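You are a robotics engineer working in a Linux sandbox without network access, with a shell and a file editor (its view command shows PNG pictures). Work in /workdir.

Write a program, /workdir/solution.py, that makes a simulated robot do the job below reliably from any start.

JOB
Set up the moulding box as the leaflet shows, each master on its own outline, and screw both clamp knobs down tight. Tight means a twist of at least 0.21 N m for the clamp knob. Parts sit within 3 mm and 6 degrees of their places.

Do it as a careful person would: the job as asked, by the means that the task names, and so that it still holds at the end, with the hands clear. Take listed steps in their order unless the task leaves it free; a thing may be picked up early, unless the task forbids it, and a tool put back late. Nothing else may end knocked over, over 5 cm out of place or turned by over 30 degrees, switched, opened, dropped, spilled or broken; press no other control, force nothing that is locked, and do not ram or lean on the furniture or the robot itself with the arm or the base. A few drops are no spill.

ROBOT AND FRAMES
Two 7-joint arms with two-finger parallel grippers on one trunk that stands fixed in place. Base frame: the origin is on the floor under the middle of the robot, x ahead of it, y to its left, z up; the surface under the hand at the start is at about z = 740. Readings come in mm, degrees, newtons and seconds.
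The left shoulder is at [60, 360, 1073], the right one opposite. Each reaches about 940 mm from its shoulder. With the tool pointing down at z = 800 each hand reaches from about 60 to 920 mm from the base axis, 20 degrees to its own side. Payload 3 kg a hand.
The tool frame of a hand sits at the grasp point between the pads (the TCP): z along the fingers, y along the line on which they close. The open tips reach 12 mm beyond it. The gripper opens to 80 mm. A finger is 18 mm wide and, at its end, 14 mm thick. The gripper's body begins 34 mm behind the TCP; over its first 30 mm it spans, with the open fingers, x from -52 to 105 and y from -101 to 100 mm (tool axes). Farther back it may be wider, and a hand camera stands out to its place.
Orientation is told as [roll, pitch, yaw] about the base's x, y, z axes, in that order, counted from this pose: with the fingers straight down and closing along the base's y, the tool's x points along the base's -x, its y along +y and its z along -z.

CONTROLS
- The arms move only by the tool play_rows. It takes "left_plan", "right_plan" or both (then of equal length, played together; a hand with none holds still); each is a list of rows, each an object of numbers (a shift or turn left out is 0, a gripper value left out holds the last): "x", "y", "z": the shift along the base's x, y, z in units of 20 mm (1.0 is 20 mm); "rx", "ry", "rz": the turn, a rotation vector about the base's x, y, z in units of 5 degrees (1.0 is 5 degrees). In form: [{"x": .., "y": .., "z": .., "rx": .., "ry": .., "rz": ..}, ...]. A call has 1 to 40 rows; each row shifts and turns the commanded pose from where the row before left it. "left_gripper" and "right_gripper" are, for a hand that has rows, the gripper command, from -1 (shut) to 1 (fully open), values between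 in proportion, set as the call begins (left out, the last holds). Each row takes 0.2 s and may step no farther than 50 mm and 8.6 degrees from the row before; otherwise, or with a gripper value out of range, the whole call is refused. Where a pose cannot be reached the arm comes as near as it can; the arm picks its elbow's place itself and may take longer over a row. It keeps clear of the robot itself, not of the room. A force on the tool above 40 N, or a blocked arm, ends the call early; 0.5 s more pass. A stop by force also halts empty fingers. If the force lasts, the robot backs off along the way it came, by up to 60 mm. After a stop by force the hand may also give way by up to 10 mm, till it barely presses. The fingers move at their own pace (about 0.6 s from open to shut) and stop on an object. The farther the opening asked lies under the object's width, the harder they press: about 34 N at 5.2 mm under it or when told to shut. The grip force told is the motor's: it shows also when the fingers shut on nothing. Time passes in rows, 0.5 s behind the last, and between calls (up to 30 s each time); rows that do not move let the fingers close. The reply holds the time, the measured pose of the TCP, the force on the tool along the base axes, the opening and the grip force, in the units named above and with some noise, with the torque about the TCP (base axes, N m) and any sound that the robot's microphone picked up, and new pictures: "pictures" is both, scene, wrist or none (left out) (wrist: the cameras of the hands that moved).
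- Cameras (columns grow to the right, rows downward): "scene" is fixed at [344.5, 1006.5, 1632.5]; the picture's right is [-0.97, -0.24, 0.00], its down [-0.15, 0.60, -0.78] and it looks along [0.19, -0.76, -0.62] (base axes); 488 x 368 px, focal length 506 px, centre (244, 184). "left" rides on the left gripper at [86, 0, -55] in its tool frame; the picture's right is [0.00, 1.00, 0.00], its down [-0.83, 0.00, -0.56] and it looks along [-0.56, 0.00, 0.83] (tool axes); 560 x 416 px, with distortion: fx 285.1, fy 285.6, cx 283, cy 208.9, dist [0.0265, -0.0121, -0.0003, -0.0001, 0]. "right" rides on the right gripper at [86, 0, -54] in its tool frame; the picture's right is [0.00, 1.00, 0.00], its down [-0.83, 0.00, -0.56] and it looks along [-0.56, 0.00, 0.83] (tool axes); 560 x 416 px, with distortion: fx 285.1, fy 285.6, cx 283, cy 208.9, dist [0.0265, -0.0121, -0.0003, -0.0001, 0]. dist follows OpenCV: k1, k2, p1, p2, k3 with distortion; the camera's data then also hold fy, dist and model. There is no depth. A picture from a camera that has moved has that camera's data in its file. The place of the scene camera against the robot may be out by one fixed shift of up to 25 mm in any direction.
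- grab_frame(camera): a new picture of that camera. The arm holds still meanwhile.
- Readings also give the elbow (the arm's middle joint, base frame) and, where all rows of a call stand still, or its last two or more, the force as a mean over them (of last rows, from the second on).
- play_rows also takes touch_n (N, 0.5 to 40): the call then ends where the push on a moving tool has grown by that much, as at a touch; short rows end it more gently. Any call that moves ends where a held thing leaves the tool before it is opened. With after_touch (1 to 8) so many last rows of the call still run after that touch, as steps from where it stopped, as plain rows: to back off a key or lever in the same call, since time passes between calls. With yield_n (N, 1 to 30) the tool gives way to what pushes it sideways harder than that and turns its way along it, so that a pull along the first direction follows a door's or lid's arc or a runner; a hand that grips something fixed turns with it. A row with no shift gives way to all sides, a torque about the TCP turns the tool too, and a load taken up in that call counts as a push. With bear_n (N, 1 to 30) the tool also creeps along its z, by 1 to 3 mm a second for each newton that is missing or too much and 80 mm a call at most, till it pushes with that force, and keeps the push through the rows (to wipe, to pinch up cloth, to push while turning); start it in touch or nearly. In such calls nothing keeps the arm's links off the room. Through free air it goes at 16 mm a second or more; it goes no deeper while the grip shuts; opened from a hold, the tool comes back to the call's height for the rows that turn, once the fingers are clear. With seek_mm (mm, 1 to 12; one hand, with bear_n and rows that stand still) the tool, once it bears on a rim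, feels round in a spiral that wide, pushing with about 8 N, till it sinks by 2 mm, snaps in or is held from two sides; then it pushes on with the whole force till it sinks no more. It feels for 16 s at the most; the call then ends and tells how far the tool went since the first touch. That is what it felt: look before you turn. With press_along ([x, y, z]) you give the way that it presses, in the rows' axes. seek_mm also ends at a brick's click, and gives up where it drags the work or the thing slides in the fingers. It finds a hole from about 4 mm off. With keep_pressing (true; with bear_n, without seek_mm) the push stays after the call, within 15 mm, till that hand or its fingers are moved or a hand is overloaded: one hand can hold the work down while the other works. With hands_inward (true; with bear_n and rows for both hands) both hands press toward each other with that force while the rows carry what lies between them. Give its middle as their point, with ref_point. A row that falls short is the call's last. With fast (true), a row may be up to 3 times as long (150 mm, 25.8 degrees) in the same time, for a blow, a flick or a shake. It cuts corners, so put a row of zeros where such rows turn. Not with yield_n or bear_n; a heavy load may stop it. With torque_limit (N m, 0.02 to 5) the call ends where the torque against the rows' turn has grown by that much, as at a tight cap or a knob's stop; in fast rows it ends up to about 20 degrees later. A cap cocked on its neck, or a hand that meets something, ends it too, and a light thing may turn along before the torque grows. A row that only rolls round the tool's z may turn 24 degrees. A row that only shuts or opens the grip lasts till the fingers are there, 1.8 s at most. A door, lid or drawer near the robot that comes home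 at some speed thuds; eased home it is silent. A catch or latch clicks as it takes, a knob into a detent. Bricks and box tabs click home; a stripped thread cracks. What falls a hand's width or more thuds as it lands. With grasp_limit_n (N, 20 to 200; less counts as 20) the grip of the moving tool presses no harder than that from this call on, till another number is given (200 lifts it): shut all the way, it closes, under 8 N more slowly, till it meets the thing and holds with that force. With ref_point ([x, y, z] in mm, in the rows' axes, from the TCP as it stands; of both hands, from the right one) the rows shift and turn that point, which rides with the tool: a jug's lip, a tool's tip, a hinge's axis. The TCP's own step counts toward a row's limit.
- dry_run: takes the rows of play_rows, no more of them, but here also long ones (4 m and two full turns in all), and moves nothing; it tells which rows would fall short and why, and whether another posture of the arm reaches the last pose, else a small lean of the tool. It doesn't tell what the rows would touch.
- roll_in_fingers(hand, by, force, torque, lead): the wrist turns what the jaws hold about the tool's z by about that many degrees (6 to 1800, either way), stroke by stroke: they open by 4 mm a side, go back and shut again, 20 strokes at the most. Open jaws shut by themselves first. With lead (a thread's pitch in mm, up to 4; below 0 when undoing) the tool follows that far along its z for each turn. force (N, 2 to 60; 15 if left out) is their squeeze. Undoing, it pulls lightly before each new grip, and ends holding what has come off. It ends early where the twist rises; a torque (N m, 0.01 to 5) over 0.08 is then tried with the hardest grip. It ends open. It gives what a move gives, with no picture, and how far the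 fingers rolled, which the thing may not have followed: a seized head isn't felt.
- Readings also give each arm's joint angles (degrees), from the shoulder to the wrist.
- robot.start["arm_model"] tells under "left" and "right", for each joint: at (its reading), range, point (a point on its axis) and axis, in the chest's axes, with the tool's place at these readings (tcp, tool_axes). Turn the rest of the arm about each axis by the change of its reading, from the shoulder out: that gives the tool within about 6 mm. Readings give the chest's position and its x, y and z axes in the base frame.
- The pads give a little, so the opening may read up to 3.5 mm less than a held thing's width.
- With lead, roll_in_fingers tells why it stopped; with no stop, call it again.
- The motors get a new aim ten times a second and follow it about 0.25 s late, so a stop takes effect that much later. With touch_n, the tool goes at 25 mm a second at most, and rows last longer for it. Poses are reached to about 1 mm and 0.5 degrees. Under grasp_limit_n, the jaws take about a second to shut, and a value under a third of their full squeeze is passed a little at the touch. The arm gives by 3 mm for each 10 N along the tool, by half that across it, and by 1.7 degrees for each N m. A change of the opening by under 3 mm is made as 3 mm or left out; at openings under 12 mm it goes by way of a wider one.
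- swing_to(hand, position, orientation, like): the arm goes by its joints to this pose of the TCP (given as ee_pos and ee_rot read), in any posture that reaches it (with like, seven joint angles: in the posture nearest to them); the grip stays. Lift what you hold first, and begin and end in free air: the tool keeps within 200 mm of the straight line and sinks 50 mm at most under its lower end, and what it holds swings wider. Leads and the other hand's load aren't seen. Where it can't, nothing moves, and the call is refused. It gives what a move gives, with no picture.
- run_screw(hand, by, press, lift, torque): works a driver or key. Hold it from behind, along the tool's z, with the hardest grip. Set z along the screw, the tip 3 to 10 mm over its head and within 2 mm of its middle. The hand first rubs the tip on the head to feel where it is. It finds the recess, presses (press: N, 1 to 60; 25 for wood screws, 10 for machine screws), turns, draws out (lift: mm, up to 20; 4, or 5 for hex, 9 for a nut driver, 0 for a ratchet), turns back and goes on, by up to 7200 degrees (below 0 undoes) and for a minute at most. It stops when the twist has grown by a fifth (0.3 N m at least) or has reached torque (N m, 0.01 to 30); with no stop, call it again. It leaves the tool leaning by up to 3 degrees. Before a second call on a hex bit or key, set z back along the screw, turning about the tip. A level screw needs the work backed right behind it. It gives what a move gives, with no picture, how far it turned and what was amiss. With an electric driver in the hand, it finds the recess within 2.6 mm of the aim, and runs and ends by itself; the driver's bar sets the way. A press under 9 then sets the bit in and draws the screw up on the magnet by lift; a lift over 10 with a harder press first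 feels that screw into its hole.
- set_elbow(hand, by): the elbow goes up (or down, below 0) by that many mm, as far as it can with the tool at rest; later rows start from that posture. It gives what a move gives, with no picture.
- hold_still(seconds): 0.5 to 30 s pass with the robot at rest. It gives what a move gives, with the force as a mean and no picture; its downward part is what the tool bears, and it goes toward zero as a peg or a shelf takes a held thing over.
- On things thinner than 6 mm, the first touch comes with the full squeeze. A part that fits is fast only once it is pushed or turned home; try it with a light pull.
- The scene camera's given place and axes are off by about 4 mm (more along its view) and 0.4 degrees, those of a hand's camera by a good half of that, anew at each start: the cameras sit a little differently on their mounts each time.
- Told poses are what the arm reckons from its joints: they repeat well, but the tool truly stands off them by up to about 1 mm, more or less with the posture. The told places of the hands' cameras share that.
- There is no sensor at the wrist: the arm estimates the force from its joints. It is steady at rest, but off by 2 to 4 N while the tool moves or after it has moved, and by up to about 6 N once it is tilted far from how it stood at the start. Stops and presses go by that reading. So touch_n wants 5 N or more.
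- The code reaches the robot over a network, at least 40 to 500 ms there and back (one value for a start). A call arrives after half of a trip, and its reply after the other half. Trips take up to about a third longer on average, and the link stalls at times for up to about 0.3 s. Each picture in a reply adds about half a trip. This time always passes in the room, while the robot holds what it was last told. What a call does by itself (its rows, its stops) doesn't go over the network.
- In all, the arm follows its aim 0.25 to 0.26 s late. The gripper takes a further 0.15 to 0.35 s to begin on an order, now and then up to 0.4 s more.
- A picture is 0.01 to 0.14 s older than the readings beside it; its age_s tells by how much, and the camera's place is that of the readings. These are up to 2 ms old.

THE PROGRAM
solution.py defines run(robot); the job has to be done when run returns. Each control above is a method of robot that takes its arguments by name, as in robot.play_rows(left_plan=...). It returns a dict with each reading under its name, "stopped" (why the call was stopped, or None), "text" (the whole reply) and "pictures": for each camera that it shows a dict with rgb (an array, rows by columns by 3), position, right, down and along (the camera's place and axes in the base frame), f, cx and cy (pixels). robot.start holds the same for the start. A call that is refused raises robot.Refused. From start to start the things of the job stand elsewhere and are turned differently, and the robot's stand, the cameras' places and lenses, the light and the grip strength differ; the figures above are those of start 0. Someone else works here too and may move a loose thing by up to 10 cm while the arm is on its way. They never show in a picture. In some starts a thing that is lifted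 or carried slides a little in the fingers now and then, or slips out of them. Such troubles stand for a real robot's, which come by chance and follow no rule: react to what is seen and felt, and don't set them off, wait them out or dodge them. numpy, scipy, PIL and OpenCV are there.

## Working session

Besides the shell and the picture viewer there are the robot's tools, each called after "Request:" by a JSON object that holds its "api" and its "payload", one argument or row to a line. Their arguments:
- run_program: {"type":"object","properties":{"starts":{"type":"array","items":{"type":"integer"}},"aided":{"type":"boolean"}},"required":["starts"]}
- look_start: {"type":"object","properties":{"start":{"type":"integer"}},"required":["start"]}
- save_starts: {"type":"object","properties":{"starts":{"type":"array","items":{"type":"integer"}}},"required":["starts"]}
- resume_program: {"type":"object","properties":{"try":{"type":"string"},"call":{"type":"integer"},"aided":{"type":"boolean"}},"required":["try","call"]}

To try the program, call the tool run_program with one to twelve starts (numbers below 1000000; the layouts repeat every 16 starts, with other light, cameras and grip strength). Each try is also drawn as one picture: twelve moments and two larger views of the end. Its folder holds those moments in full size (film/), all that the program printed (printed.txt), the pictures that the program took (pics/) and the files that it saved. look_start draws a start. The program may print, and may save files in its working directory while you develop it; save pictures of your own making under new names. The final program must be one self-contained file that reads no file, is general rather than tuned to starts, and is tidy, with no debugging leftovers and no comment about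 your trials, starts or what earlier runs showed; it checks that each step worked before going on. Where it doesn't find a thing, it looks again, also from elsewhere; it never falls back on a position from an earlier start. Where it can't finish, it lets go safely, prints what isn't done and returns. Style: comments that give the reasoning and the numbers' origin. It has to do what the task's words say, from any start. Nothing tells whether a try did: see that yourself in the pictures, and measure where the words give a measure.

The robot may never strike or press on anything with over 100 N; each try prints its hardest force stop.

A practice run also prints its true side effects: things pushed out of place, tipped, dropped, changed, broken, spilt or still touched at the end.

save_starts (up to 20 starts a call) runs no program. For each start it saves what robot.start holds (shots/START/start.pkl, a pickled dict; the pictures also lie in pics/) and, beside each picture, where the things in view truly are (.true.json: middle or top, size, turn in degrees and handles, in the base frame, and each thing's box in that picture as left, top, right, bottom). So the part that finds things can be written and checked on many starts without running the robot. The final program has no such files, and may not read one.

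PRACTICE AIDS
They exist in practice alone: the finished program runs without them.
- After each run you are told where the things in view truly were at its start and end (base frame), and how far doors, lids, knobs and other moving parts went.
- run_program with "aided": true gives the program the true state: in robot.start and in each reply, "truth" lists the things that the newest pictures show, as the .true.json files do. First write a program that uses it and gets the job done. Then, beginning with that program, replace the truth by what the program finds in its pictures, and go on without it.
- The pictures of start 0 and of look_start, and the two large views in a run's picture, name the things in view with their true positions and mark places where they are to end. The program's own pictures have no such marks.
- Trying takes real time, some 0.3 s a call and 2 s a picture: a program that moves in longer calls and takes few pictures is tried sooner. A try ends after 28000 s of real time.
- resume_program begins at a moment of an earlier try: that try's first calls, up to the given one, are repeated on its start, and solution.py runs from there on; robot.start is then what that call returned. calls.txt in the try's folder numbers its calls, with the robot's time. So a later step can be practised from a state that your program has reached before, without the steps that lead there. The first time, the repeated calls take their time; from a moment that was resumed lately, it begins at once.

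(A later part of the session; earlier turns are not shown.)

Request:
{"api": "run_program", "payload": {
  "starts": [224,225,226,227,228,229,230,231,232,233,234,235],
  "aided": true
}}

```text
start 224: the program ran to its end; ended at 1120 s after 387 calls; force stops 0; side effects: none; picture: runs/015_start224/film.png
truly, at the start (base frame, mm): moulding board middle [611.0, 3.0, 782.0], turned -99.0 degrees; frog master middle [647.0, -378.0, 749.0], turned -129.0 degrees; heart master middle [888.0, -273.0, 749.0], turned 2.0 degrees; butterfly master middle [518.0, -272.0, 749.0], turned -138.0 degrees; long wall middle [798.0, 220.0, 762.0], turned -95.0 degrees; end wall middle [655.0, 270.0, 762.0], turned -88.0 degrees; clamp strap middle [478.0, 99.0, 745.0], turned -102.0 degrees; long wall middle [724.0, 320.0, 762.0], turned -94.0 degrees; end wall middle [517.0, 281.0, 762.0], turned -110.0 degrees; clamp strap middle [717.0, -219.0, 745.0], turned -159.0 degrees; clamp knob middle [794.0, -170.0, 748.0], turned 156.0 degrees; clamp knob middle [928.0, -202.0, 748.0], turned 2.0 degrees; leaflet middle [966.0, 80.0, 873.0], turned -97.0 degrees
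truly, at the end (base frame, mm): moulding board middle [602.0, 1.0, 782.0], turned -97.0 degrees; frog master middle [610.0, 54.0, 768.0], turned -98.0 degrees; heart master middle [599.0, 2.0, 768.0], turned -98.0 degrees; butterfly master middle [594.0, -53.0, 768.0], turned -98.0 degrees; long wall middle [563.0, 6.0, 776.0], turned -97.0 degrees; end wall middle [591.0, -86.0, 776.0], turned -7.0 degrees; clamp strap middle [616.0, 116.0, 803.0], turned 84.0 degrees; long wall middle [641.0, -4.0, 776.0], turned 83.0 degrees; end wall middle [613.0, 89.0, 776.0], turned -7.0 degrees; clamp strap middle [587.0, -114.0, 803.0], turned -97.0 degrees; clamp knob middle [587.0, -116.0, 816.0], turned -175.0 degrees; clamp knob middle [616.0, 118.0, 816.0], turned 63.0 degrees; chubby brush middle [508.0, -690.0, 746.0], turned -87.0 degrees; chubby brush middle [556.0, -690.0, 746.0], turned -92.0 degrees; paint pack middle [588.0, 730.0, 748.0], turned -85.0 degrees; case lid middle [698.0, -660.0, 770.0], turned -90.0 degrees
truly, parts that move: pink kit box right front ear turns from 90 (shut) to 0 (open) degrees: -0 at the start, -0 to -0 on the way, -0 at the end
 for
      [pic 81 #378 t=1103]
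      [pic 82 #381 t=1106]
      [pic 83 #384 t=1110]
   placed clamp knob [-0.44  0.24 -0.14] [-0.2  0.  40.2] [  0.93   0.88 688.12]
   placed clamp knob [-0.12 -0.7  -0.97] [-0.1 -0.  41.3] [  0.89   0.88 558.19]
   placed clamp strap [ 0.15  0.06 -0.57] [ 0.5 -0.2  0.9] [  0.94   0.94 630.93]
   placed clamp strap [-0.85 -0.1  -0.49] [0.1 0.3 0.6] [  0.92   0.92 552.35]
   placed end wall [ 0.09 -0.21 -0.29] [-0.3 -0.4 -0. ] [  0.86   0.82 569.08]
   placed end wall [ 0.16  0.69 -0.38] [ 0.3 -0.3 -0. ] [  0.9    0.89 581.59]
   placed long wall [ 0.13  0.29 -0.34] [ 0.3 -0.1  0.1] [  0.97   0.92 794.39]
   placed long wall [ 0.52 -0.42 -0.48] [0.  0.3 0.2] [   0.95    0.95 1138.79]
   placed butterfly master [-0.22 -0.05  0.02] [-0.3  0.3 -0.6] [  0.83   0.82 587.84]
   placed heart master [ 0.02 -0.13  0.23] [ 0.3  0.3 -0.5] [  0.85   0.82 608.59]
   placed frog master [-0.09 -0.47 -0.45] [-0.1  0.4 -0.7] [  0.81   0.81 527.26]



                                                                                                                                                                                                                                                                                                                                                                                                                                                                                                                                                                                                                                                                                                                                                                                                                                                                                                                                                                                                                                                                                                                                                                                                                                                                                                                                                                                                                                                                                                          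                                                  real 1828 cpu 137

start 225: the program ran to its end; ended at 886 s after 262 calls; force stops 0; side effects: none; picture: runs/015_start225/film.png
truly, at the start (base frame, mm): moulding board middle [653.0, 40.0, 782.0], turned -93.0 degrees; frog master middle [669.0, -237.0, 749.0], turned -36.0 degrees; heart master middle [512.0, -212.0, 749.0], turned -4.0 degrees; butterfly master middle [830.0, -203.0, 749.0], turned 126.0 degrees; long wall middle [625.0, 382.0, 762.0], turned -76.0 degrees; end wall middle [488.0, 381.0, 762.0], turned -69.0 degrees; clamp strap middle [501.0, 128.0, 745.0], turned 110.0 degrees; long wall middle [723.0, 343.0, 762.0], turned -88.0 degrees; end wall middle [571.0, 361.0, 762.0], turned -91.0 degrees; clamp strap middle [523.0, 261.0, 745.0], turned 101.0 degrees; clamp knob middle [490.0, -40.0, 748.0], turned -152.0 degrees; clamp knob middle [508.0, -290.0, 748.0], turned -102.0 degrees
truly, at the end (base frame, mm): moulding board middle [649.0, 40.0, 782.0], turned -92.0 degrees; frog master middle [653.0, 94.0, 768.0], turned -93.0 degrees; heart master middle [647.0, 41.0, 768.0], turned -93.0 degrees; butterfly master middle [645.0, -13.0, 768.0], turned -93.0 degrees; long wall middle [689.0, 39.0, 776.0], turned -93.0 degrees; end wall middle [653.0, 128.0, 776.0], turned -3.0 degrees; clamp strap middle [655.0, 156.0, 803.0], turned 88.0 degrees; long wall middle [611.0, 42.0, 776.0], turned -93.0 degrees; end wall middle [646.0, -47.0, 776.0], turned -3.0 degrees; clamp strap middle [645.0, -75.0, 803.0], turned -93.0 degrees; clamp knob middle [655.0, 158.0, 816.0], turned 125.0 degrees; clamp knob middle [644.0, -78.0, 816.0], turned -170.0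 degrees; chubby brush middle [458.0, -640.0, 746.0], turned -87.0 degrees; chubby brush middle [506.0, -640.0, 746.0], turned -92.0 degrees; case lid middle [648.0, -610.0, 770.0], turned -90.0 degrees
d for
      [pic 56 #254 t=867]
      [pic 57 #257 t=872]
      [pic 58 #259 t=876]
   placed clamp knob [-0.46 -0.1   0.25] [ -0.3   0.8 -21.2] [  0.93   0.89 703.02]
   placed clamp knob [-0.07 -0.41 -0.11] [-0.2  0.5 43.2] [  0.92   0.9  564.76]
   placed clamp strap [ 0.11 -0.41 -0.19] [ 0.4 -0.   0.3] [  0.95   0.95 613.28]
   placed clamp strap [ 0.36  0.06 -0.26] [0.2 0.6 0.1] [  0.95   0.95 547.79]
   placed end wall [-0.25 -0.39  0.01] [-0.3 -0.2 -0.2] [  0.86   0.82 588.64]
   placed end wall [0.2  0.63 0.05] [ 0.5 -0.2 -0.1] [  0.9    0.9  631.99]
   placed long wall [-0.34  0.18 -0.03] [ 1.   0.  -0.1] [  0.97   0.94 825.51]
   placed long wall [ 0.23 -0.28 -0.19] [-0.1 -0.1 -0.1] [   0.95    0.94 1060.56]
   placed butterfly master [-0.81  0.42  0.41] [ 0.1  0.3 -0.3] [  0.85   0.82 598.55]
   placed heart master [-0.18  0.06  0.58] [ 0.4  0.3 -0.2] [  0.86   0.83 598.05]
   placed frog master [ 0.21  0.12 -0.23] [ 0.   0.4 -0.4] [  0.85   0.84 531.01]



                                                                                                                                                                                                                                                                                                                                                                                                                                                                                                                                                                                                                                                                                                                                                                                                                                                                                                                                                                                                                                                                                                                                                                                                                                                              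                                                                                                                                                                                                                                                                                              real 1475 cpu 86

start 226: the program ran to its end; ended at 831 s after 256 calls; force stops 0; side effects: none; picture: runs/015_start226/film.png
truly, at the start (base frame, mm): moulding board middle [698.0, 80.0, 782.0], turned -90.0 degrees; frog master middle [597.0, -130.0, 749.0], turned 74.0 degrees; heart master middle [809.0, 87.0, 749.0], turned 179.0 degrees; butterfly master middle [542.0, 47.0, 749.0], turned -38.0 degrees; long wall middle [652.0, 409.0, 762.0], turned -93.0 degrees; end wall middle [479.0, 377.0, 762.0], turned -90.0 degrees; clamp strap middle [505.0, 172.0, 745.0], turned -144.0 degrees; long wall middle [708.0, 423.0, 762.0], turned -92.0 degrees; end wall middle [581.0, 282.0, 762.0], turned -110.0 degrees; clamp strap middle [549.0, -303.0, 745.0], turned -115.0 degrees; clamp knob middle [544.0, -45.0, 748.0], turned 28.0 degrees; clamp knob middle [822.0, -105.0, 748.0], turned 55.0 degrees
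truly, at the end (base frame, mm): moulding board middle [695.0, 79.0, 782.0], turned -90.0 degrees; frog master middle [697.0, 133.0, 768.0], turned -90.0 degrees; heart master middle [692.0, 80.0, 768.0], turned -90.0 degrees; butterfly master middle [694.0, 25.0, 768.0], turned -90.0 degrees; long wall middle [656.0, 79.0, 776.0], turned -90.0 degrees; end wall middle [695.0, -9.0, 776.0], turned 0.0 degrees; clamp strap middle [696.0, 195.0, 803.0], turned 90.0 degrees; long wall middle [734.0, 79.0, 776.0], turned -90.0 degrees; end wall middle [696.0, 167.0, 776.0], turned 0.0 degrees; clamp strap middle [695.0, -37.0, 803.0], turned -91.0 degrees; clamp knob middle [695.0, 197.0, 816.0], turned -48.0 degrees; clamp knob middle [694.0, -39.0, 816.0], turned -47.0 degrees; chubby brush middle [508.0, -640.0, 746.0], turned -87.0 degrees; chubby brush middle [556.0, -640.0, 746.0], turned -92.0 degrees; case lid middle [698.0, -610.0, 770.0], turned -90.0 degrees
e asked for
      [pic 56 #250 t=816]
      [pic 57 #252 t=819]
      [pic 58 #254 t=822]
   placed clamp knob [-0.49 -0.32  0.21] [ 0.1  0.4 43.7] [  0.9    0.86 712.86]
   placed clamp knob [-0.27 -0.59 -0.18] [ -0.2   0.5 -15.2] [  0.9    0.86 574.8 ]
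   placed clamp strap [ 0.31  0.24 -0.18] [ 0.3 -0.2  0.3] [  0.94   0.94 566.45]
   placed clamp strap [ 0.69 -0.53 -0.55] [0.5 0.2 0.1] [  0.93   0.93 534.3 ]
   placed end wall [ 0.33 -0.69 -0.29] [-0.2 -0.1 -0.2] [  0.88   0.85 572.65]
   placed end wall [-0.21  0.46 -0.31] [0.3 0.  0. ] [  0.92   0.92 614.52]
   placed long wall [-0.13  0.25 -0.15] [ 0.6  0.  -0. ] [  0.96   0.93 801.36]
   placed long wall [ 0.11 -0.01 -0.1 ] [-0.5 -0.   0. ] [   0.96    0.95 1082.32]
   placed butterfly master [0.15 0.12 0.06] [0.  0.1 0.5] [  0.89   0.88 601.01]
   placed heart master [-0.43  0.24  0.38] [-0.2  0.6  0.5] [  0.89   0.86 603.3 ]
   placed frog master [ 0.34  0.27 -0.55] [ 0.2 -0.  -0.1] [  0.86   0.85 527.97]



                                                                                                                                                                                                                                                                                                                                                                                                                                                                                                                                                                                                                                                                                                                                                                                                                                                                                                                                                                                                                                                                                                                                                                                                                                                                                                                                                                                                                                                                                                                                                            real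 1443 cpu 84

start 227: the program ran to its end; ended at 944 s after 300 calls; force stops 0; side effects: none; picture: runs/015_start227/film.png
truly, at the start (base frame, mm): moulding board middle [635.0, 178.0, 782.0], turned -117.0 degrees; frog master middle [624.0, -74.0, 749.0], turned 31.0 degrees; heart master middle [552.0, -135.0, 749.0], turned -178.0 degrees; butterfly master middle [424.0, 262.0, 749.0], turned -147.0 degrees; long wall middle [624.0, 534.0, 762.0], turned -85.0 degrees; end wall middle [481.0, 508.0, 762.0], turned -71.0 degrees; clamp strap middle [445.0, 353.0, 745.0], turned 63.0 degrees; long wall middle [688.0, 533.0, 762.0], turned -91.0 degrees; end wall middle [576.0, 516.0, 762.0], turned -80.0 degrees; clamp strap middle [459.0, -131.0, 745.0], turned -88.0 degrees; clamp knob middle [771.0, -140.0, 748.0], turned -151.0 degrees; clamp knob middle [521.0, -69.0, 748.0], turned -81.0 degrees; leaflet middle [923.0, 122.0, 873.0], turned -100.0 degrees
truly, at the end (base frame, mm): moulding board middle [623.0, 175.0, 782.0], turned -117.0 degrees; frog master middle [649.0, 223.0, 768.0], turned -117.0 degrees; heart master middle [620.0, 177.0, 768.0], turned -117.0 degrees; butterfly master middle [597.0, 127.0, 768.0], turned -117.0 degrees; long wall middle [658.0, 157.0, 776.0], turned -117.0 degrees; end wall middle [583.0, 97.0, 776.0], turned -27.0 degrees; clamp strap middle [677.0, 278.0, 803.0], turned 63.0 degrees; long wall middle [589.0, 193.0, 776.0], turned -117.0 degrees; end wall middle [664.0, 254.0, 776.0], turned -27.0 degrees; clamp strap middle [570.0, 72.0, 803.0], turned -118.0 degrees; clamp knob middle [569.0, 71.0, 816.0], turned -133.0 degrees; clamp knob middle [677.0, 280.0, 816.0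], turned -77.0 degrees; chubby brush middle [458.0, -540.0, 746.0], turned -87.0 degrees; chubby brush middle [506.0, -540.0, 746.0], turned -92.0 degrees; case lid middle [648.0, -510.0, 770.0], turned -90.0 degrees; paint pack middle [538.0, 880.0, 748.0], turned -85.0 degrees
e asked for
      [pic 66 #292 t=927]
      [pic 67 #295 t=931]
      [pic 68 #297 t=934]
   placed clamp knob [-0.43  0.35  0.02] [ 0.2  0.4 40.9] [  0.9    0.86 628.04]
   placed clamp knob [-0.36  0.28  0.42] [  0.6  -0.3 -15.5] [  0.91   0.83 645.76]
   placed clamp strap [ 0.32 -0.25 -0.22] [-0.2  0.   0.1] [  0.83   0.82 583.99]
   placed clamp strap [0.14 0.33 0.36] [-0.4  0.1 -0.2] [  0.95   0.95 610.42]
   placed end wall [ 0.1   0.21 -0.08] [-0.8 -0.1  0. ] [  0.91   0.9  589.85]
   placed end wall [-0.19  0.25  0.31] [-0.3 -0.   0. ] [  0.9    0.87 662.63]
   placed long wall [0.   0.38 0.29] [0.3 0.1 0.1] [  0.97   0.97 844.84]
   placed long wall [ 0.31 -0.02  0.01] [-0.   0.1 -0. ] [  0.96   0.93 965.9 ]
   placed butterfly master [ 0.04 -0.17  0.7 ] [-0.3 -0.2  0.2] [  0.91   0.88 568.3 ]
   placed heart master [-0.63  0.04  0.61] [-0.4  0.1  0.3] [  0.92   0.88 595.94]
   placed frog master [ 0.13  0.45 -0.07] [-0.5  0.1  0.3] [  0.9    0.9  536.41]



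                                                                                                                                                                                                                                                                                                                                                                                                                                                                                                                                                                                                                                                                                                                                                                                                                                                                                                                                                                                                                                                                                                                                                                                                                                                                                                                                                                                                                                                                                                                                                            real 1620 cpu 90

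start 228: the program ran to its end; ended at 940 s after 310 calls; force stops 0; side effects: none; picture: runs/015_start228/film.png
truly, at the start (base frame, mm): moulding board middle [722.0, 141.0, 782.0], turned -86.0 degrees; frog master middle [627.0, -197.0, 749.0], turned 49.0 degrees; heart master middle [752.0, -157.0, 749.0], turned -128.0 degrees; butterfly master middle [793.0, -260.0, 749.0], turned 34.0 degrees; long wall middle [689.0, 432.0, 762.0], turned -91.0 degrees; end wall middle [540.0, 456.0, 762.0], turned -102.0 degrees; clamp strap middle [514.0, 84.0, 745.0], turned 145.0 degrees; long wall middle [798.0, 467.0, 762.0], turned -111.0 degrees; end wall middle [586.0, 435.0, 762.0], turned -95.0 degrees; clamp strap middle [576.0, 274.0, 745.0], turned 159.0 degrees; clamp knob middle [804.0, -92.0, 748.0], turned 8.0 degrees; clamp knob middle [541.0, -48.0, 748.0], turned 152.0 degrees
truly, at the end (base frame, mm): moulding board middle [719.0, 140.0, 782.0], turned -86.0 degrees; frog master middle [717.0, 194.0, 768.0], turned -86.0 degrees; heart master middle [717.0, 140.0, 768.0], turned -87.0 degrees; butterfly master middle [722.0, 86.0, 768.0], turned -86.0 degrees; long wall middle [681.0, 138.0, 776.0], turned -86.0 degrees; end wall middle [725.0, 53.0, 776.0], turned 4.0 degrees; clamp strap middle [727.0, 25.0, 803.0], turned -86.0 degrees; long wall middle [758.0, 143.0, 776.0], turned -86.0 degrees; end wall middle [714.0, 228.0, 776.0], turned 4.0 degrees; clamp strap middle [712.0, 256.0, 803.0], turned 94.0 degrees; clamp knob middle [727.0, 22.0, 816.0], turned -42.0 degrees; clamp knob middle [711.0, 258.0, 816.0], turned 135.0 degrees; chubby brush middle [508.0, -590.0, 746.0], turned -87.0 degrees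; chubby brush middle [556.0, -590.0, 746.0], turned -92.0 degrees; case lid middle [698.0, -560.0, 770.0], turned -90.0 degrees
      [pic 68 #303 t=923]
      [pic 69 #305 t=926]
      [pic 70 #307 t=929]
   placed clamp knob [-0.33  0.03 -0.25] [ -0.1   0.4 -18.7] [  0.9    0.87 686.72]
   placed clamp knob [ 0.01 -0.65 -0.49] [-0.4 -0.5 42.4] [  0.9    0.85 592.14]
   placed clamp strap [ 0.28  0.65 -0.6 ] [ 0.1 -0.2  0.2] [  0.94   0.94 556.04]
   placed clamp strap [ 0.08  0.1  -0.26] [-0.1  0.3  0. ] [  0.92   0.92 552.03]
   placed end wall [ 0.58 -0.31 -0.53] [-0.6 -0.1  0. ] [  0.9    0.86 569.52]
   placed end wall [ 0.17  0.6  -0.19] [ 0.2 -0.1  0.2] [  0.93   0.91 630.54]
   placed long wall [ 0.11  0.3  -0.41] [-0.2  0.  -0.1] [  0.96   0.93 779.36]
   placed long wall [ 0.66  0.14 -0.91] [ 0.   0.  -0.1] [   0.97    0.96 1086.12]
   placed butterfly master [ 0.34  0.36 -0.09] [-0.2  0.1  0.2] [  0.87   0.86 601.58]
   placed heart master [ 0.26 -0.22  0.04] [ 0.   0.2 -0.3] [  0.87   0.84 594.06]
   placed frog master [ 0.43 -0.48 -0.78] [-0.5 -0.3 -0.5] [  0.88   0.88 528.29]



                                                                                                                                                                                                                                                                                                                                                                                                                                                                                                                                                                                                                                                                                                                                                                                                                                                                                                                                                                                                                                                                                                                                                                                                                                                                                                                                        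                                                                                                                                                                                                                    real 1516 cpu 90

start 229: the program ran to its end; ended at 1057 s after 362 calls; force stops 0; side effects: none; picture: runs/015_start229/film.png
truly, at the start (base frame, mm): moulding board middle [737.0, 46.0, 782.0], turned 88.0 degrees; frog master middle [566.0, -296.0, 749.0], turned 23.0 degrees; heart master middle [551.0, -210.0, 749.0], turned -34.0 degrees; butterfly master middle [847.0, -202.0, 749.0], turned 113.0 degrees; long wall middle [690.0, 428.0, 762.0], turned -78.0 degrees; end wall middle [556.0, 387.0, 762.0], turned -115.0 degrees; clamp strap middle [590.0, -124.0, 745.0], turned 46.0 degrees; long wall middle [799.0, 407.0, 762.0], turned -127.0 degrees; end wall middle [636.0, 350.0, 762.0], turned -89.0 degrees; clamp strap middle [578.0, -24.0, 745.0], turned 151.0 degrees; clamp knob middle [549.0, 75.0, 748.0], turned -165.0 degrees; clamp knob middle [650.0, -309.0, 748.0], turned -64.0 degrees; case lid middle [698.0, -610.0, 770.0], turned -90.0 degrees
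truly, at the end (base frame, mm): moulding board middle [735.0, 43.0, 782.0], turned 89.0 degrees; frog master middle [733.0, -10.0, 768.0], turned 90.0 degrees; heart master middle [738.0, 43.0, 768.0], turned 88.0 degrees; butterfly master middle [738.0, 98.0, 768.0], turned 88.0 degrees; long wall middle [697.0, 45.0, 776.0], turned -91.0 degrees; end wall middle [734.0, -44.0, 776.0], turned 179.0 degrees; clamp strap middle [737.0, 159.0, 803.0], turned 89.0 degrees; long wall middle [774.0, 43.0, 776.0], turned 89.0 degrees; end wall middle [737.0, 132.0, 776.0], turned -1.0 degrees; clamp strap middle [733.0, -72.0, 803.0], turned -91.0 degrees; clamp knob middle [738.0, 161.0, 816.0], turned -171.0 degrees; clamp knob middle [733.0, -75.0, 816.0], turned -48.0 degrees; chubby brush middle [508.0, -640.0, 746.0], turned -87.0 degrees; chubby brush middle [556.0, -640.0, 746.0], turned -92.0 degrees; case lid middle [698.0, -610.0, 770.0], turned -90.0 degrees
ked for
      [pic 77 #355 t=1041]
      [pic 78 #358 t=1045]
      [pic 79 #360 t=1048]
   placed clamp knob [-0.47  0.24  0.71] [ 0.1  0.7 42.8] [  0.91   0.9  604.54]
   placed clamp knob [-0.13 -0.43  0.51] [ -0.2  -0.3 -19.3] [  0.9    0.84 718.35]
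   placed clamp strap [-0.12  0.53  0.16] [0.1 0.5 0.3] [  0.94   0.94 556.09]
   placed clamp strap [-0.05 -0.33  0.2 ] [ 0.2 -0.1  0.3] [  0.95   0.95 589.09]
   placed end wall [-0.13  0.77  0.77] [-0.4  0.2 -0. ] [  0.9    0.87 657.48]
   placed end wall [ 0.04 -0.5   0.47] [-0.7 -0.1  0.1] [  0.91   0.86 600.83]
   placed long wall [-0.3  0.4 -0. ] [-0.4  0.  -0. ] [   0.96    0.95 1071.48]
   placed long wall [0.03 0.68 0.07] [-0.3  0.   0. ] [  0.95   0.94 819.9 ]
   placed butterfly master [-0.03  0.19  0.68] [ 0.4 -0.1 -0.8] [  0.83   0.82 622.56]
   placed heart master [-0.46  0.28  0.94] [ 0.3 -0.1 -0.8] [  0.88   0.84 608.06]
   placed frog master [0.09 0.3  0.56] [-0.2  0.3  1.4] [  0.89   0.88 578.06]



                                                                                                                                                                                                                                                                                                                                                                                                                                                                                                                                                                                                                                                                                                                                                                                                                                                                                                                                                                                                                                                                                                                                                                                                                                                                                                                                                                                                                                                                                                                                                            real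 1606 cpu 113

start 230: the program ran to its end; ended at 1063 s after 326 calls; force stops 0; side effects: none; picture: runs/015_start230/film.png
truly, at the start (base frame, mm): moulding board middle [688.0, 110.0, 782.0], turned -86.0 degrees; frog master middle [515.0, -279.0, 749.0], turned 169.0 degrees; heart master middle [468.0, -100.0, 749.0], turned 78.0 degrees; butterfly master middle [650.0, -123.0, 749.0], turned -66.0 degrees; long wall middle [645.0, 428.0, 762.0], turned -79.0 degrees; end wall middle [469.0, 357.0, 762.0], turned -73.0 degrees; clamp strap middle [561.0, -143.0, 745.0], turned 17.0 degrees; long wall middle [744.0, 450.0, 762.0], turned -89.0 degrees; end wall middle [587.0, 359.0, 762.0], turned -104.0 degrees; clamp strap middle [529.0, 41.0, 745.0], turned 144.0 degrees; clamp knob middle [726.0, -192.0, 748.0], turned 56.0 degrees; clamp knob middle [630.0, -251.0, 748.0], turned 168.0 degrees; leaflet middle [893.0, 132.0, 873.0], turned -88.0 degrees
truly, at the end (base frame, mm): moulding board middle [685.0, 108.0, 782.0], turned -86.0 degrees; frog master middle [683.0, 161.0, 768.0], turned -86.0 degrees; heart master middle [682.0, 108.0, 768.0], turned -87.0 degrees; butterfly master middle [687.0, 53.0, 768.0], turned -86.0 degrees; long wall middle [646.0, 105.0, 776.0], turned -86.0 degrees; end wall middle [690.0, 20.0, 776.0], turned 4.0 degrees; clamp strap middle [692.0, -7.0, 803.0], turned -86.0 degrees; long wall middle [724.0, 110.0, 776.0], turned -86.0 degrees; end wall middle [679.0, 195.0, 776.0], turned 3.0 degrees; clamp strap middle [677.0, 223.0, 803.0], turned 94.0 degrees; clamp knob middle [678.0, 226.0, 816.0], turned 64.0 degrees; clamp knob middle [692.0, -10.0, 816.0], turned -163.0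 degrees; chubby brush middle [458.0, -590.0, 746.0], turned -87.0 degrees; chubby brush middle [506.0, -590.0, 746.0], turned -92.0 degrees; case lid middle [648.0, -560.0, 770.0], turned -90.0 degrees
 asked for
      [pic 70 #318 t=1046]
      [pic 71 #321 t=1050]
      [pic 72 #323 t=1053]
   placed clamp knob [0.2  0.39 0.18] [-0.3 -0.  30.8] [  0.88   0.81 692.83]
   placed clamp knob [-0.83  0.73  0.5 ] [-0.4 -0.3 45.2] [  0.86   0.84 568.2 ]
   placed clamp strap [-0.27  0.04  0.27] [ 0.4  0.4 -0.1] [  0.94   0.94 554.28]
   placed clamp strap [-0.45  1.31  0.59] [0.1 1.2 1.2] [  0.9    0.9  532.37]
   placed end wall [-0.02 -0.79  0.49] [ 0.  -0.2 -0.4] [  0.85   0.82 597.96]
   placed end wall [-0.92  0.87  0.78] [ 1.  -0.5 -0. ] [  0.89   0.88 635.08]
   placed long wall [-0.45  0.04  1.14] [0.7 0.1 0.1] [  0.95   0.9  853.04]
   placed long wall [-0.01  0.07  0.67] [-0.1  0.2 -0.1] [   0.95    0.95 1057.6 ]
   placed butterfly master [-0.92  0.14  1.41] [0.  0.2 0.2] [  0.81   0.8  615.83]
   placed heart master [-0.41 -0.04  1.65] [-0.2  0.4  0.4] [  0.83   0.8  602.16]
   placed frog master [ 0.12 -0.35  0.77] [-0.1  0.1 -0.5] [  0.79   0.79 545.57]



                                                                                                                                                                                                                                                                                                                                                                                                                                                                                                                                                                                                                                                                                                                                                                                                                                                                                                                                                                                                                                                                                                                                                                                                                                                               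                                                                                                                                                                                                                                                                                             real 1874 cpu 109

start 231: the program ran to its end; ended at 576 s after 305 calls; force stops 0; side effects: none; picture: runs/015_start231/film.png
truly, at the start (base frame, mm): moulding board middle [659.0, 49.0, 782.0], turned -93.0 degrees; frog master middle [511.0, -187.0, 749.0], turned 48.0 degrees; heart master middle [595.0, -202.0, 749.0], turned 104.0 degrees; butterfly master middle [717.0, -340.0, 749.0], turned 36.0 degrees; long wall middle [696.0, 365.0, 762.0], turned -95.0 degrees; end wall middle [519.0, 210.0, 762.0], turned -81.0 degrees; clamp strap middle [563.0, 440.0, 745.0], turned 30.0 degrees; long wall middle [792.0, 318.0, 762.0], turned -85.0 degrees; end wall middle [631.0, 322.0, 762.0], turned -95.0 degrees; clamp strap middle [723.0, -245.0, 745.0], turned 44.0 degrees; clamp knob middle [518.0, -328.0, 748.0], turned 94.0 degrees; clamp knob middle [778.0, -27.0, 748.0], turned 177.0 degrees
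truly, at the end (base frame, mm): moulding board middle [659.0, 49.0, 782.0], turned -93.0 degrees; frog master middle [663.0, 102.0, 768.0], turned -94.0 degrees; heart master middle [656.0, 49.0, 768.0], turned -94.0 degrees; butterfly master middle [755.0, -507.0, 749.0], turned 88.0 degrees; long wall middle [696.0, 365.0, 762.0], turned -95.0 degrees; end wall middle [519.0, 210.0, 762.0], turned -81.0 degrees; clamp strap middle [563.0, 440.0, 745.0], turned 30.0 degrees; long wall middle [792.0, 318.0, 762.0], turned -85.0 degrees; end wall middle [631.0, 322.0, 762.0], turned -95.0 degrees; clamp strap middle [724.0, -245.0, 745.0], turned 44.0 degrees; clamp knob middle [518.0, -328.0, 748.0], turned 94.0 degrees; clamp knob middle [778.0, -27.0, 748.0], turned 177.0 degrees; chubby brush middle [508.0, -690.0, 746.0], turned -87.0 degrees; chubby brush middle [556.0, -690.0, 746.0], turned -92.0 degrees; paint pack middle [588.0, 730.0, 748.0], turned -85.0 degrees; case lid middle [698.0, -660.0, 770.0], turned -90.0 degrees
truly, parts that move: pink kit box right front ear turns from 90 (shut) to 0 (open) degrees: -0 at the start, -0 to -0 on the way, -0 at the end; pink kit box right side turns from 90 (shut) to 0 (open) degrees: 0 at the start, 0 to 0 on the way, 0 at the end; pink kit box right back ear turns from 90 (shut) to 0 (open) degrees: 0 at the start, 0 to 0 on the way, 0 at the end; pink kit box right lid wing turns from 90 (shut) to 0 (open) degrees: 0 at the start, 0 to 0 on the way, 0 at the end
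 t=552]
      [pic 84 #295 t=555]
     [966.7 261.6 749.2] tilt 0 [  0.14   0.01 755.45] 0.01
     [963.8 260.3 749.2] tilt 0 [  0.13   0.01 729.35] 0.01
     [964.1 252.9 749.3] tilt 0 [  0.15   0.01 749.  ] 0.01
  examined butterfly master [964.1 252.9 749.3] tilt 0 -76 [  0.15   0.01 749.  ] support 0.0
Trouble: the butterfly master is not to be found.
      [pic 85 #298 t=563]
      [pic 86 #301 t=567]
      [pic 87 #303 t=570]
   placed heart master [-0.51  0.11  0.92] [-0.6  0.4 -0.3] [  0.92   0.92 627.9 ]
   placed frog master [-0.54 -0.25  0.45] [-0.6  0.1 -0.3] [  0.94   0.94 593.13]
Not done: one butterfly master is not in place.
Not done: one long wall is not in place.
Not done: one long wall is not in place.
Not done: one end wall is not in place.
Not done: one end wall is not in place.
Not done: one clamp strap is not in place.
Not done: one clamp strap is not in place.
Not done: one clamp knob is not in place.
Not done: one clamp knob is not in place.



                                                                                                                                                                                                                                                                                                                                                                                                                                                                                                                                                                                                                                                                                                                                                                                                                                                                                                                                                                                                                                                                                                                                                                                                                                                                                                                                                                                                                                                                        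                                                                                    real 676 cpu 85

start 232: the program ran to its end; ended at 1259 s after 586 calls; force stops 0; side effects: none; picture: runs/015_start232/film.png
truly, at the start (base frame, mm): moulding board middle [714.0, -28.0, 782.0], turned -94.0 degrees; frog master middle [561.0, -55.0, 749.0], turned 63.0 degrees; heart master middle [712.0, -360.0, 749.0], turned -80.0 degrees; butterfly master middle [742.0, -263.0, 749.0], turned -144.0 degrees; long wall middle [673.0, 303.0, 762.0], turned -101.0 degrees; end wall middle [499.0, 281.0, 762.0], turned -87.0 degrees; clamp strap middle [580.0, 107.0, 745.0], turned -87.0 degrees; long wall middle [792.0, 254.0, 762.0], turned -107.0 degrees; end wall middle [602.0, 313.0, 762.0], turned -94.0 degrees; clamp strap middle [556.0, 175.0, 745.0], turned -1.0 degrees; clamp knob middle [571.0, -264.0, 748.0], turned -12.0 degrees; clamp knob middle [629.0, -259.0, 748.0], turned -133.0 degrees
truly, at the end (base frame, mm): moulding board middle [714.0, -31.0, 782.0], turned -93.0 degrees; frog master middle [718.0, 23.0, 768.0], turned -92.0 degrees; heart master middle [711.0, -31.0, 768.0], turned -93.0 degrees; butterfly master middle [709.0, -86.0, 768.0], turned -93.0 degrees; long wall middle [675.0, -29.0, 776.0], turned -93.0 degrees; end wall middle [710.0, -119.0, 776.0], turned 177.0 degrees; clamp strap middle [708.0, -146.0, 803.0], turned -93.0 degrees; long wall middle [753.0, -33.0, 776.0], turned -93.0 degrees; end wall middle [719.0, 57.0, 776.0], turned -3.0 degrees; clamp strap middle [720.0, 84.0, 803.0], turned 87.0 degrees; clamp knob middle [652.0, -169.0, 768.0], turned 63.0 degrees; clamp knob middle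 [708.0, -149.0, 816.0], turned -111.0 degrees; chubby brush middle [508.0, -740.0, 746.0], turned -87.0 degrees; paint pack middle [588.0, 680.0, 748.0], turned -85.0 degrees; chubby brush middle [556.0, -740.0, 746.0], turned -92.0 degrees; pink kit box right front ear middle [560.0, 821.0, 741.0], turned to -0.0 degrees (shut 90.0, open 0.0)
truly, parts that move: pink kit box right side turns from 90 (shut) to 0 (open) degrees: 0 at the start, 0 to 0 on the way, 0 at the end; pink kit box right front ear turns from 90 (shut) to 0 (open) degrees: -0 at the start, -0 to -0 on the way, -0 at the end; pink kit box right back ear turns from 90 (shut) to 0 (open) degrees: 0 at the start, 0 to 0 on the way, 0 at the end
the clamp knob is not to be found.
      [pic 153 #579 t=1245]
      [pic 154 #581 t=1248]
      [pic 155 #583 t=1251]
   placed clamp knob [ 0.05 -0.58 -0.87] [ -0.3   0.8 -17.3] [  0.87   0.8  656.93]
   placed clamp strap [-0.56  0.58 -1.08] [0.2 0.  0.2] [  0.95   0.95 735.1 ]
   placed clamp strap [ 0.13 -0.06 -1.42] [-0.1  0.3  0.4] [  0.92   0.92 549.53]
   placed end wall [-0.01 -0.2  -0.63] [-0.1 -0.4 -0. ] [  0.87   0.87 578.07]
   placed end wall [ 0.69 -0.08 -0.66] [-0.5  0.2  0.3] [  0.9    0.9  522.34]
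   placed long wall [-0.23 -0.49 -0.82] [ 0.8 -0.2  0. ] [  0.92   0.87 828.84]
   placed long wall [ 0.5   0.39 -1.05] [ 0.1 -0.1  0.2] [   0.95    0.95 1327.81]
   placed butterfly master [-0.39 -0.29 -0.44] [-0.3  0.2 -0. ] [  0.81   0.8  628.43]
   placed heart master [-0.45 -0.17 -0.16] [-0.5 -0.   0.4] [  0.84   0.81 621.12]
   placed frog master [-0.49  0.39 -0.73] [-0.4  0.2  1.2] [  0.81   0.8  595.23]
Not done: one clamp knob is not in place.



                                                                                                                                                                                                                                                                                                                                                                                                                                                                                                                                                                                                                                                                                                                                                                                                                                                                                                                                                                                                                                                                                                                                                                                                                                                                                                                                                                                                                                                                                                                                                            real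 1647 cpu 169

start 233: the program ran to its end; ended at 564 s after 293 calls; force stops 1, the hardest at 40 N; side effects: none; picture: runs/015_start233/film.png
truly, at the start (base frame, mm): moulding board middle [671.0, 199.0, 782.0], turned 86.0 degrees; frog master middle [547.0, -42.0, 749.0], turned -155.0 degrees; heart master middle [796.0, 150.0, 749.0], turned -99.0 degrees; butterfly master middle [842.0, -38.0, 749.0], turned 92.0 degrees; long wall middle [677.0, 493.0, 762.0], turned -82.0 degrees; end wall middle [546.0, 501.0, 762.0], turned -115.0 degrees; clamp strap middle [513.0, 599.0, 745.0], turned -144.0 degrees; long wall middle [796.0, 415.0, 762.0], turned -89.0 degrees; end wall middle [610.0, 522.0, 762.0], turned -103.0 degrees; clamp strap middle [525.0, 372.0, 745.0], turned -165.0 degrees; clamp knob middle [533.0, -217.0, 748.0], turned 100.0 degrees; clamp knob middle [656.0, -95.0, 748.0], turned -81.0 degrees; leaflet middle [994.0, 104.0, 873.0], turned -94.0 degrees
truly, at the end (base frame, mm): moulding board middle [670.0, 199.0, 782.0], turned 86.0 degrees; frog master middle [665.0, 146.0, 768.0], turned 85.0 degrees; heart master middle [673.0, 199.0, 768.0], turned 86.0 degrees; butterfly master middle [675.0, 253.0, 768.0], turned 85.0 degrees; long wall middle [709.0, 196.0, 776.0], turned -94.0 degrees; end wall middle [546.0, 501.0, 762.0], turned -115.0 degrees; clamp strap middle [513.0, 599.0, 745.0], turned -144.0 degrees; long wall middle [796.0, 415.0, 762.0], turned -89.0 degrees; end wall middle [610.0, 522.0, 762.0], turned -103.0 degrees; clamp strap middle [525.0, 372.0, 745.0], turned -165.0 degrees; clamp knob middle [533.0, -217.0, 748.0], turned 100.0 degrees; clamp knob middle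 [656.0, -95.0, 748.0], turned -81.0 degrees; chubby brush middle [508.0, -540.0, 746.0], turned -87.0 degrees; chubby brush middle [556.0, -540.0, 746.0], turned -92.0 degrees; case lid middle [698.0, -510.0, 770.0], turned -90.0 degrees; paint pack middle [588.0, 880.0, 748.0], turned -85.0 degrees
  1538.46] 0.1
     [973.3 -83.6 844.3] tilt 102 [   0.31    0.23 1527.02] 0.21
     [ 820.4 -294.7  762. ] tilt 0 [   0.38    0.38 1332.25] 0.38
  examined long wall [ 820.4 -294.7  762. ] tilt 0 0 [   0.38    0.38 1332.25] support inf
Trouble: the long wall is not to be found.
      [pic 84 #286 t=552]
      [pic 85 #288 t=554]
      [pic 86 #290 t=557]
   placed long wall [ 0.69 -0.11 -0.02] [-0.5 -0.1  0. ] [   0.97    0.87 1238.34]
   placed butterfly master [-0.27  0.33  0.39] [ 0.5  0.  -0.8] [  0.91   0.9  661.57]
   placed heart master [0.68 0.22 0.29] [-0.4 -0.2  0.7] [  0.92   0.89 621.99]
   placed frog master [ 0.1   0.42 -0.15] [ 0.  -0.5 -0.7] [  0.93   0.93 593.18]
Not done: one long wall is not in place.
Not done: one end wall is not in place.
Not done: one end wall is not in place.
Not done: one clamp strap is not in place.
Not done: one clamp strap is not in place.
Not done: one clamp knob is not in place.
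Not done: one clamp knob is not in place.



                                                                                                                                                                                                                                                                                                                                                                                                                                                                                                                                                                                                                                                                                                                                                                                                                                                                                                                                                                                                                                                                                                                                                                                                                                                                                                                                                                                                                                                                                                                                                            real 680 cpu 96

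start 234: the program ran to its end; ended at 975 s after 301 calls; force stops 0; side effects: none; picture: runs/015_start234/film.png
truly, at the start (base frame, mm): moulding board middle [792.0, -112.0, 782.0], turned 93.0 degrees; frog master middle [658.0, -323.0, 749.0], turned 10.0 degrees; heart master middle [534.0, -429.0, 749.0], turned -20.0 degrees; butterfly master middle [923.0, -336.0, 749.0], turned 144.0 degrees; long wall middle [709.0, 291.0, 762.0], turned -89.0 degrees; end wall middle [542.0, 181.0, 762.0], turned -93.0 degrees; clamp strap middle [562.0, -166.0, 745.0], turned 20.0 degrees; long wall middle [756.0, 235.0, 762.0], turned -94.0 degrees; end wall middle [633.0, 245.0, 762.0], turned -110.0 degrees; clamp strap middle [628.0, 1.0, 745.0], turned -177.0 degrees; clamp knob middle [633.0, -409.0, 748.0], turned -107.0 degrees; clamp knob middle [676.0, -241.0, 748.0], turned -175.0 degrees
truly, at the end (base frame, mm): moulding board middle [789.0, -111.0, 782.0], turned 94.0 degrees; frog master middle [791.0, -165.0, 768.0], turned 94.0 degrees; heart master middle [792.0, -111.0, 768.0], turned 93.0 degrees; butterfly master middle [786.0, -57.0, 768.0], turned 93.0 degrees; long wall middle [750.0, -113.0, 776.0], turned -86.0 degrees; end wall middle [795.0, -199.0, 776.0], turned -176.0 degrees; clamp strap middle [797.0, -226.0, 803.0], turned -86.0 degrees; long wall middle [828.0, -108.0, 776.0], turned -86.0 degrees; end wall middle [783.0, -23.0, 776.0], turned 4.0 degrees; clamp strap middle [782.0, 5.0, 803.0], turned 94.0 degrees; clamp knob middle [781.0, 7.0, 816.0], turned -164.0 degrees; clamp knob middle [796.0, -229.0, 816.0], turned -102.0 degrees; chubby brush middle [558.0, -740.0, 746.0], turned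 -87.0 degrees; chubby brush middle [606.0, -740.0, 746.0], turned -92.0 degrees
truly, parts that move: pink kit box right front ear turns from 90 (shut) to 0 (open) degrees: -0 at the start, -0 to -0 on the way, -0 at the end
d for
      [pic 60 #293 t=956]
      [pic 61 #295 t=960]
      [pic 62 #298 t=964]
   placed clamp knob [-0.01 -0.29 -0.05] [ 0.1  1.1 42.6] [  0.9    0.83 665.86]
   placed clamp knob [ 0.11  0.66 -0.48] [ 0.6 -0.1 42.7] [  0.92   0.88 637.14]
   placed clamp strap [ 0.4  -0.27  0.  ] [-0.4 -0.3  0.3] [  0.95   0.95 612.2 ]
   placed clamp strap [ 0.48  0.57 -0.2 ] [-0.2  0.2 -0. ] [  0.91   0.91 553.95]
   placed end wall [ 0.48 -0.04 -0.24] [-0.6 -0.  -0.2] [  0.88   0.88 609.44]
   placed end wall [-0.07  0.15 -0.05] [-0.5 -0.1 -0.2] [  0.93   0.93 616.9 ]
   placed long wall [0.32 0.17 0.05] [-0.8  0.  -0. ] [   0.95    0.93 1053.89]
   placed long wall [-0.38  0.28  0.16] [ 0.5  0.  -0.1] [  0.97   0.96 861.74]
   placed butterfly master [-0.42 -0.48  0.29] [ 0.1  0.1 -0.7] [  0.87   0.86 598.01]
   placed heart master [ 0.46 -0.09  0.3 ] [-0.5  0.3 -0.5] [  0.88   0.84 585.75]
   placed frog master [-0.31 -0.56 -0.12] [-0.5 -0.1  0.5] [  0.87   0.86 519.63]



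                                                                                                                                                                                                                                                                                                                                                                                                                                                                                                                                                                                                                                                                                                                                                                                                                                                                                                                                                                                                                                                                                                                                                                                                                                                                                                                                                                                                                                                                                                                                                            real 1607 cpu 85

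start 235: the program ran to its end; ended at 1048 s after 302 calls; force stops 0; side effects: none; picture: runs/015_start235/film.png
truly, at the start (base frame, mm): moulding board middle [764.0, 177.0, 782.0], turned -90.0 degrees; frog master middle [754.0, -150.0, 749.0], turned 81.0 degrees; heart master middle [638.0, 222.0, 749.0], turned 82.0 degrees; butterfly master middle [687.0, -205.0, 749.0], turned -47.0 degrees; long wall middle [750.0, 487.0, 762.0], turned -101.0 degrees; end wall middle [616.0, 462.0, 762.0], turned -88.0 degrees; clamp strap middle [643.0, 357.0, 745.0], turned 92.0 degrees; long wall middle [844.0, 519.0, 762.0], turned -71.0 degrees; end wall middle [557.0, 462.0, 762.0], turned -78.0 degrees; clamp strap middle [745.0, -41.0, 745.0], turned 103.0 degrees; clamp knob middle [617.0, -155.0, 748.0], turned -176.0 degrees; clamp knob middle [812.0, -85.0, 748.0], turned 123.0 degrees
truly, at the end (base frame, mm): moulding board middle [763.0, 178.0, 782.0], turned -93.0 degrees; frog master middle [767.0, 232.0, 768.0], turned -93.0 degrees; heart master middle [760.0, 179.0, 768.0], turned -93.0 degrees; butterfly master middle [759.0, 124.0, 768.0], turned -94.0 degrees; long wall middle [724.0, 180.0, 776.0], turned -93.0 degrees; end wall middle [759.0, 90.0, 776.0], turned -3.0 degrees; clamp strap middle [757.0, 63.0, 803.0], turned -93.0 degrees; long wall middle [802.0, 176.0, 776.0], turned -93.0 degrees; end wall middle [767.0, 265.0, 776.0], turned -3.0 degrees; clamp strap middle [768.0, 293.0, 803.0], turned 87.0 degrees; clamp knob middle [768.0, 296.0, 816.0], turned -166.0 degrees; clamp knob middle [757.0, 60.0, 816.0], turned 68.0 degrees; chubby brush middle [558.0, -540.0, 746.0], turned -87.0 degrees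; chubby brush middle [606.0, -540.0, 746.0], turned -92.0 degrees
 for
      [pic 61 #295 t=1029]
      [pic 62 #297 t=1033]
      [pic 63 #299 t=1036]
   placed clamp knob [0.08 0.07 0.03] [  0.8   0.9 -15.2] [  0.91   0.85 706.93]
   placed clamp knob [-0.18 -0.56 -0.42] [ 0.8 -0.4 39.8] [  0.9    0.86 679.55]
   placed clamp strap [-0.24 -0.4   0.08] [ 0.3 -0.6  0.1] [  0.94   0.94 563.97]
   placed clamp strap [ 0.29 -0.23 -0.71] [ 0.2  0.1 -0.1] [  0.89   0.89 564.99]
   placed end wall [ 0.53 -0.78 -0.37] [-0.5  0.2 -0.2] [  0.88   0.85 614.03]
   placed end wall [ 0.24  0.05 -0.69] [-0.2  0.2 -0.1] [  0.91   0.91 545.78]
   placed long wall [-0.2   0.19  0.17] [ 0.2 -0.  -0. ] [  0.96   0.96 841.34]
   placed long wall [ 0.21 -0.02  0.27] [-0.8 -0.1  0. ] [   0.95    0.94 1009.12]
   placed butterfly master [-0.06  0.33 -0.14] [-0.1  0.1 -1.7] [  0.87   0.85 564.94]
   placed heart master [0.45 0.48 0.3 ] [0.2 0.4 0.4] [  0.9    0.85 579.05]
   placed frog master [ 0.48  0.4  -0.43] [-0.5 -0.1 -0.7] [  0.91   0.9  525.88]



                                                                                                                                                                                                                                                                                                                                                                                                                                                                                                                                                                                                                                                                                                                                                                                                                                                                                                                                                                                                                                                                                                                                                                                                                                                                                                                                                                                                       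                                                                                                                                                     real 1747 cpu 100
```

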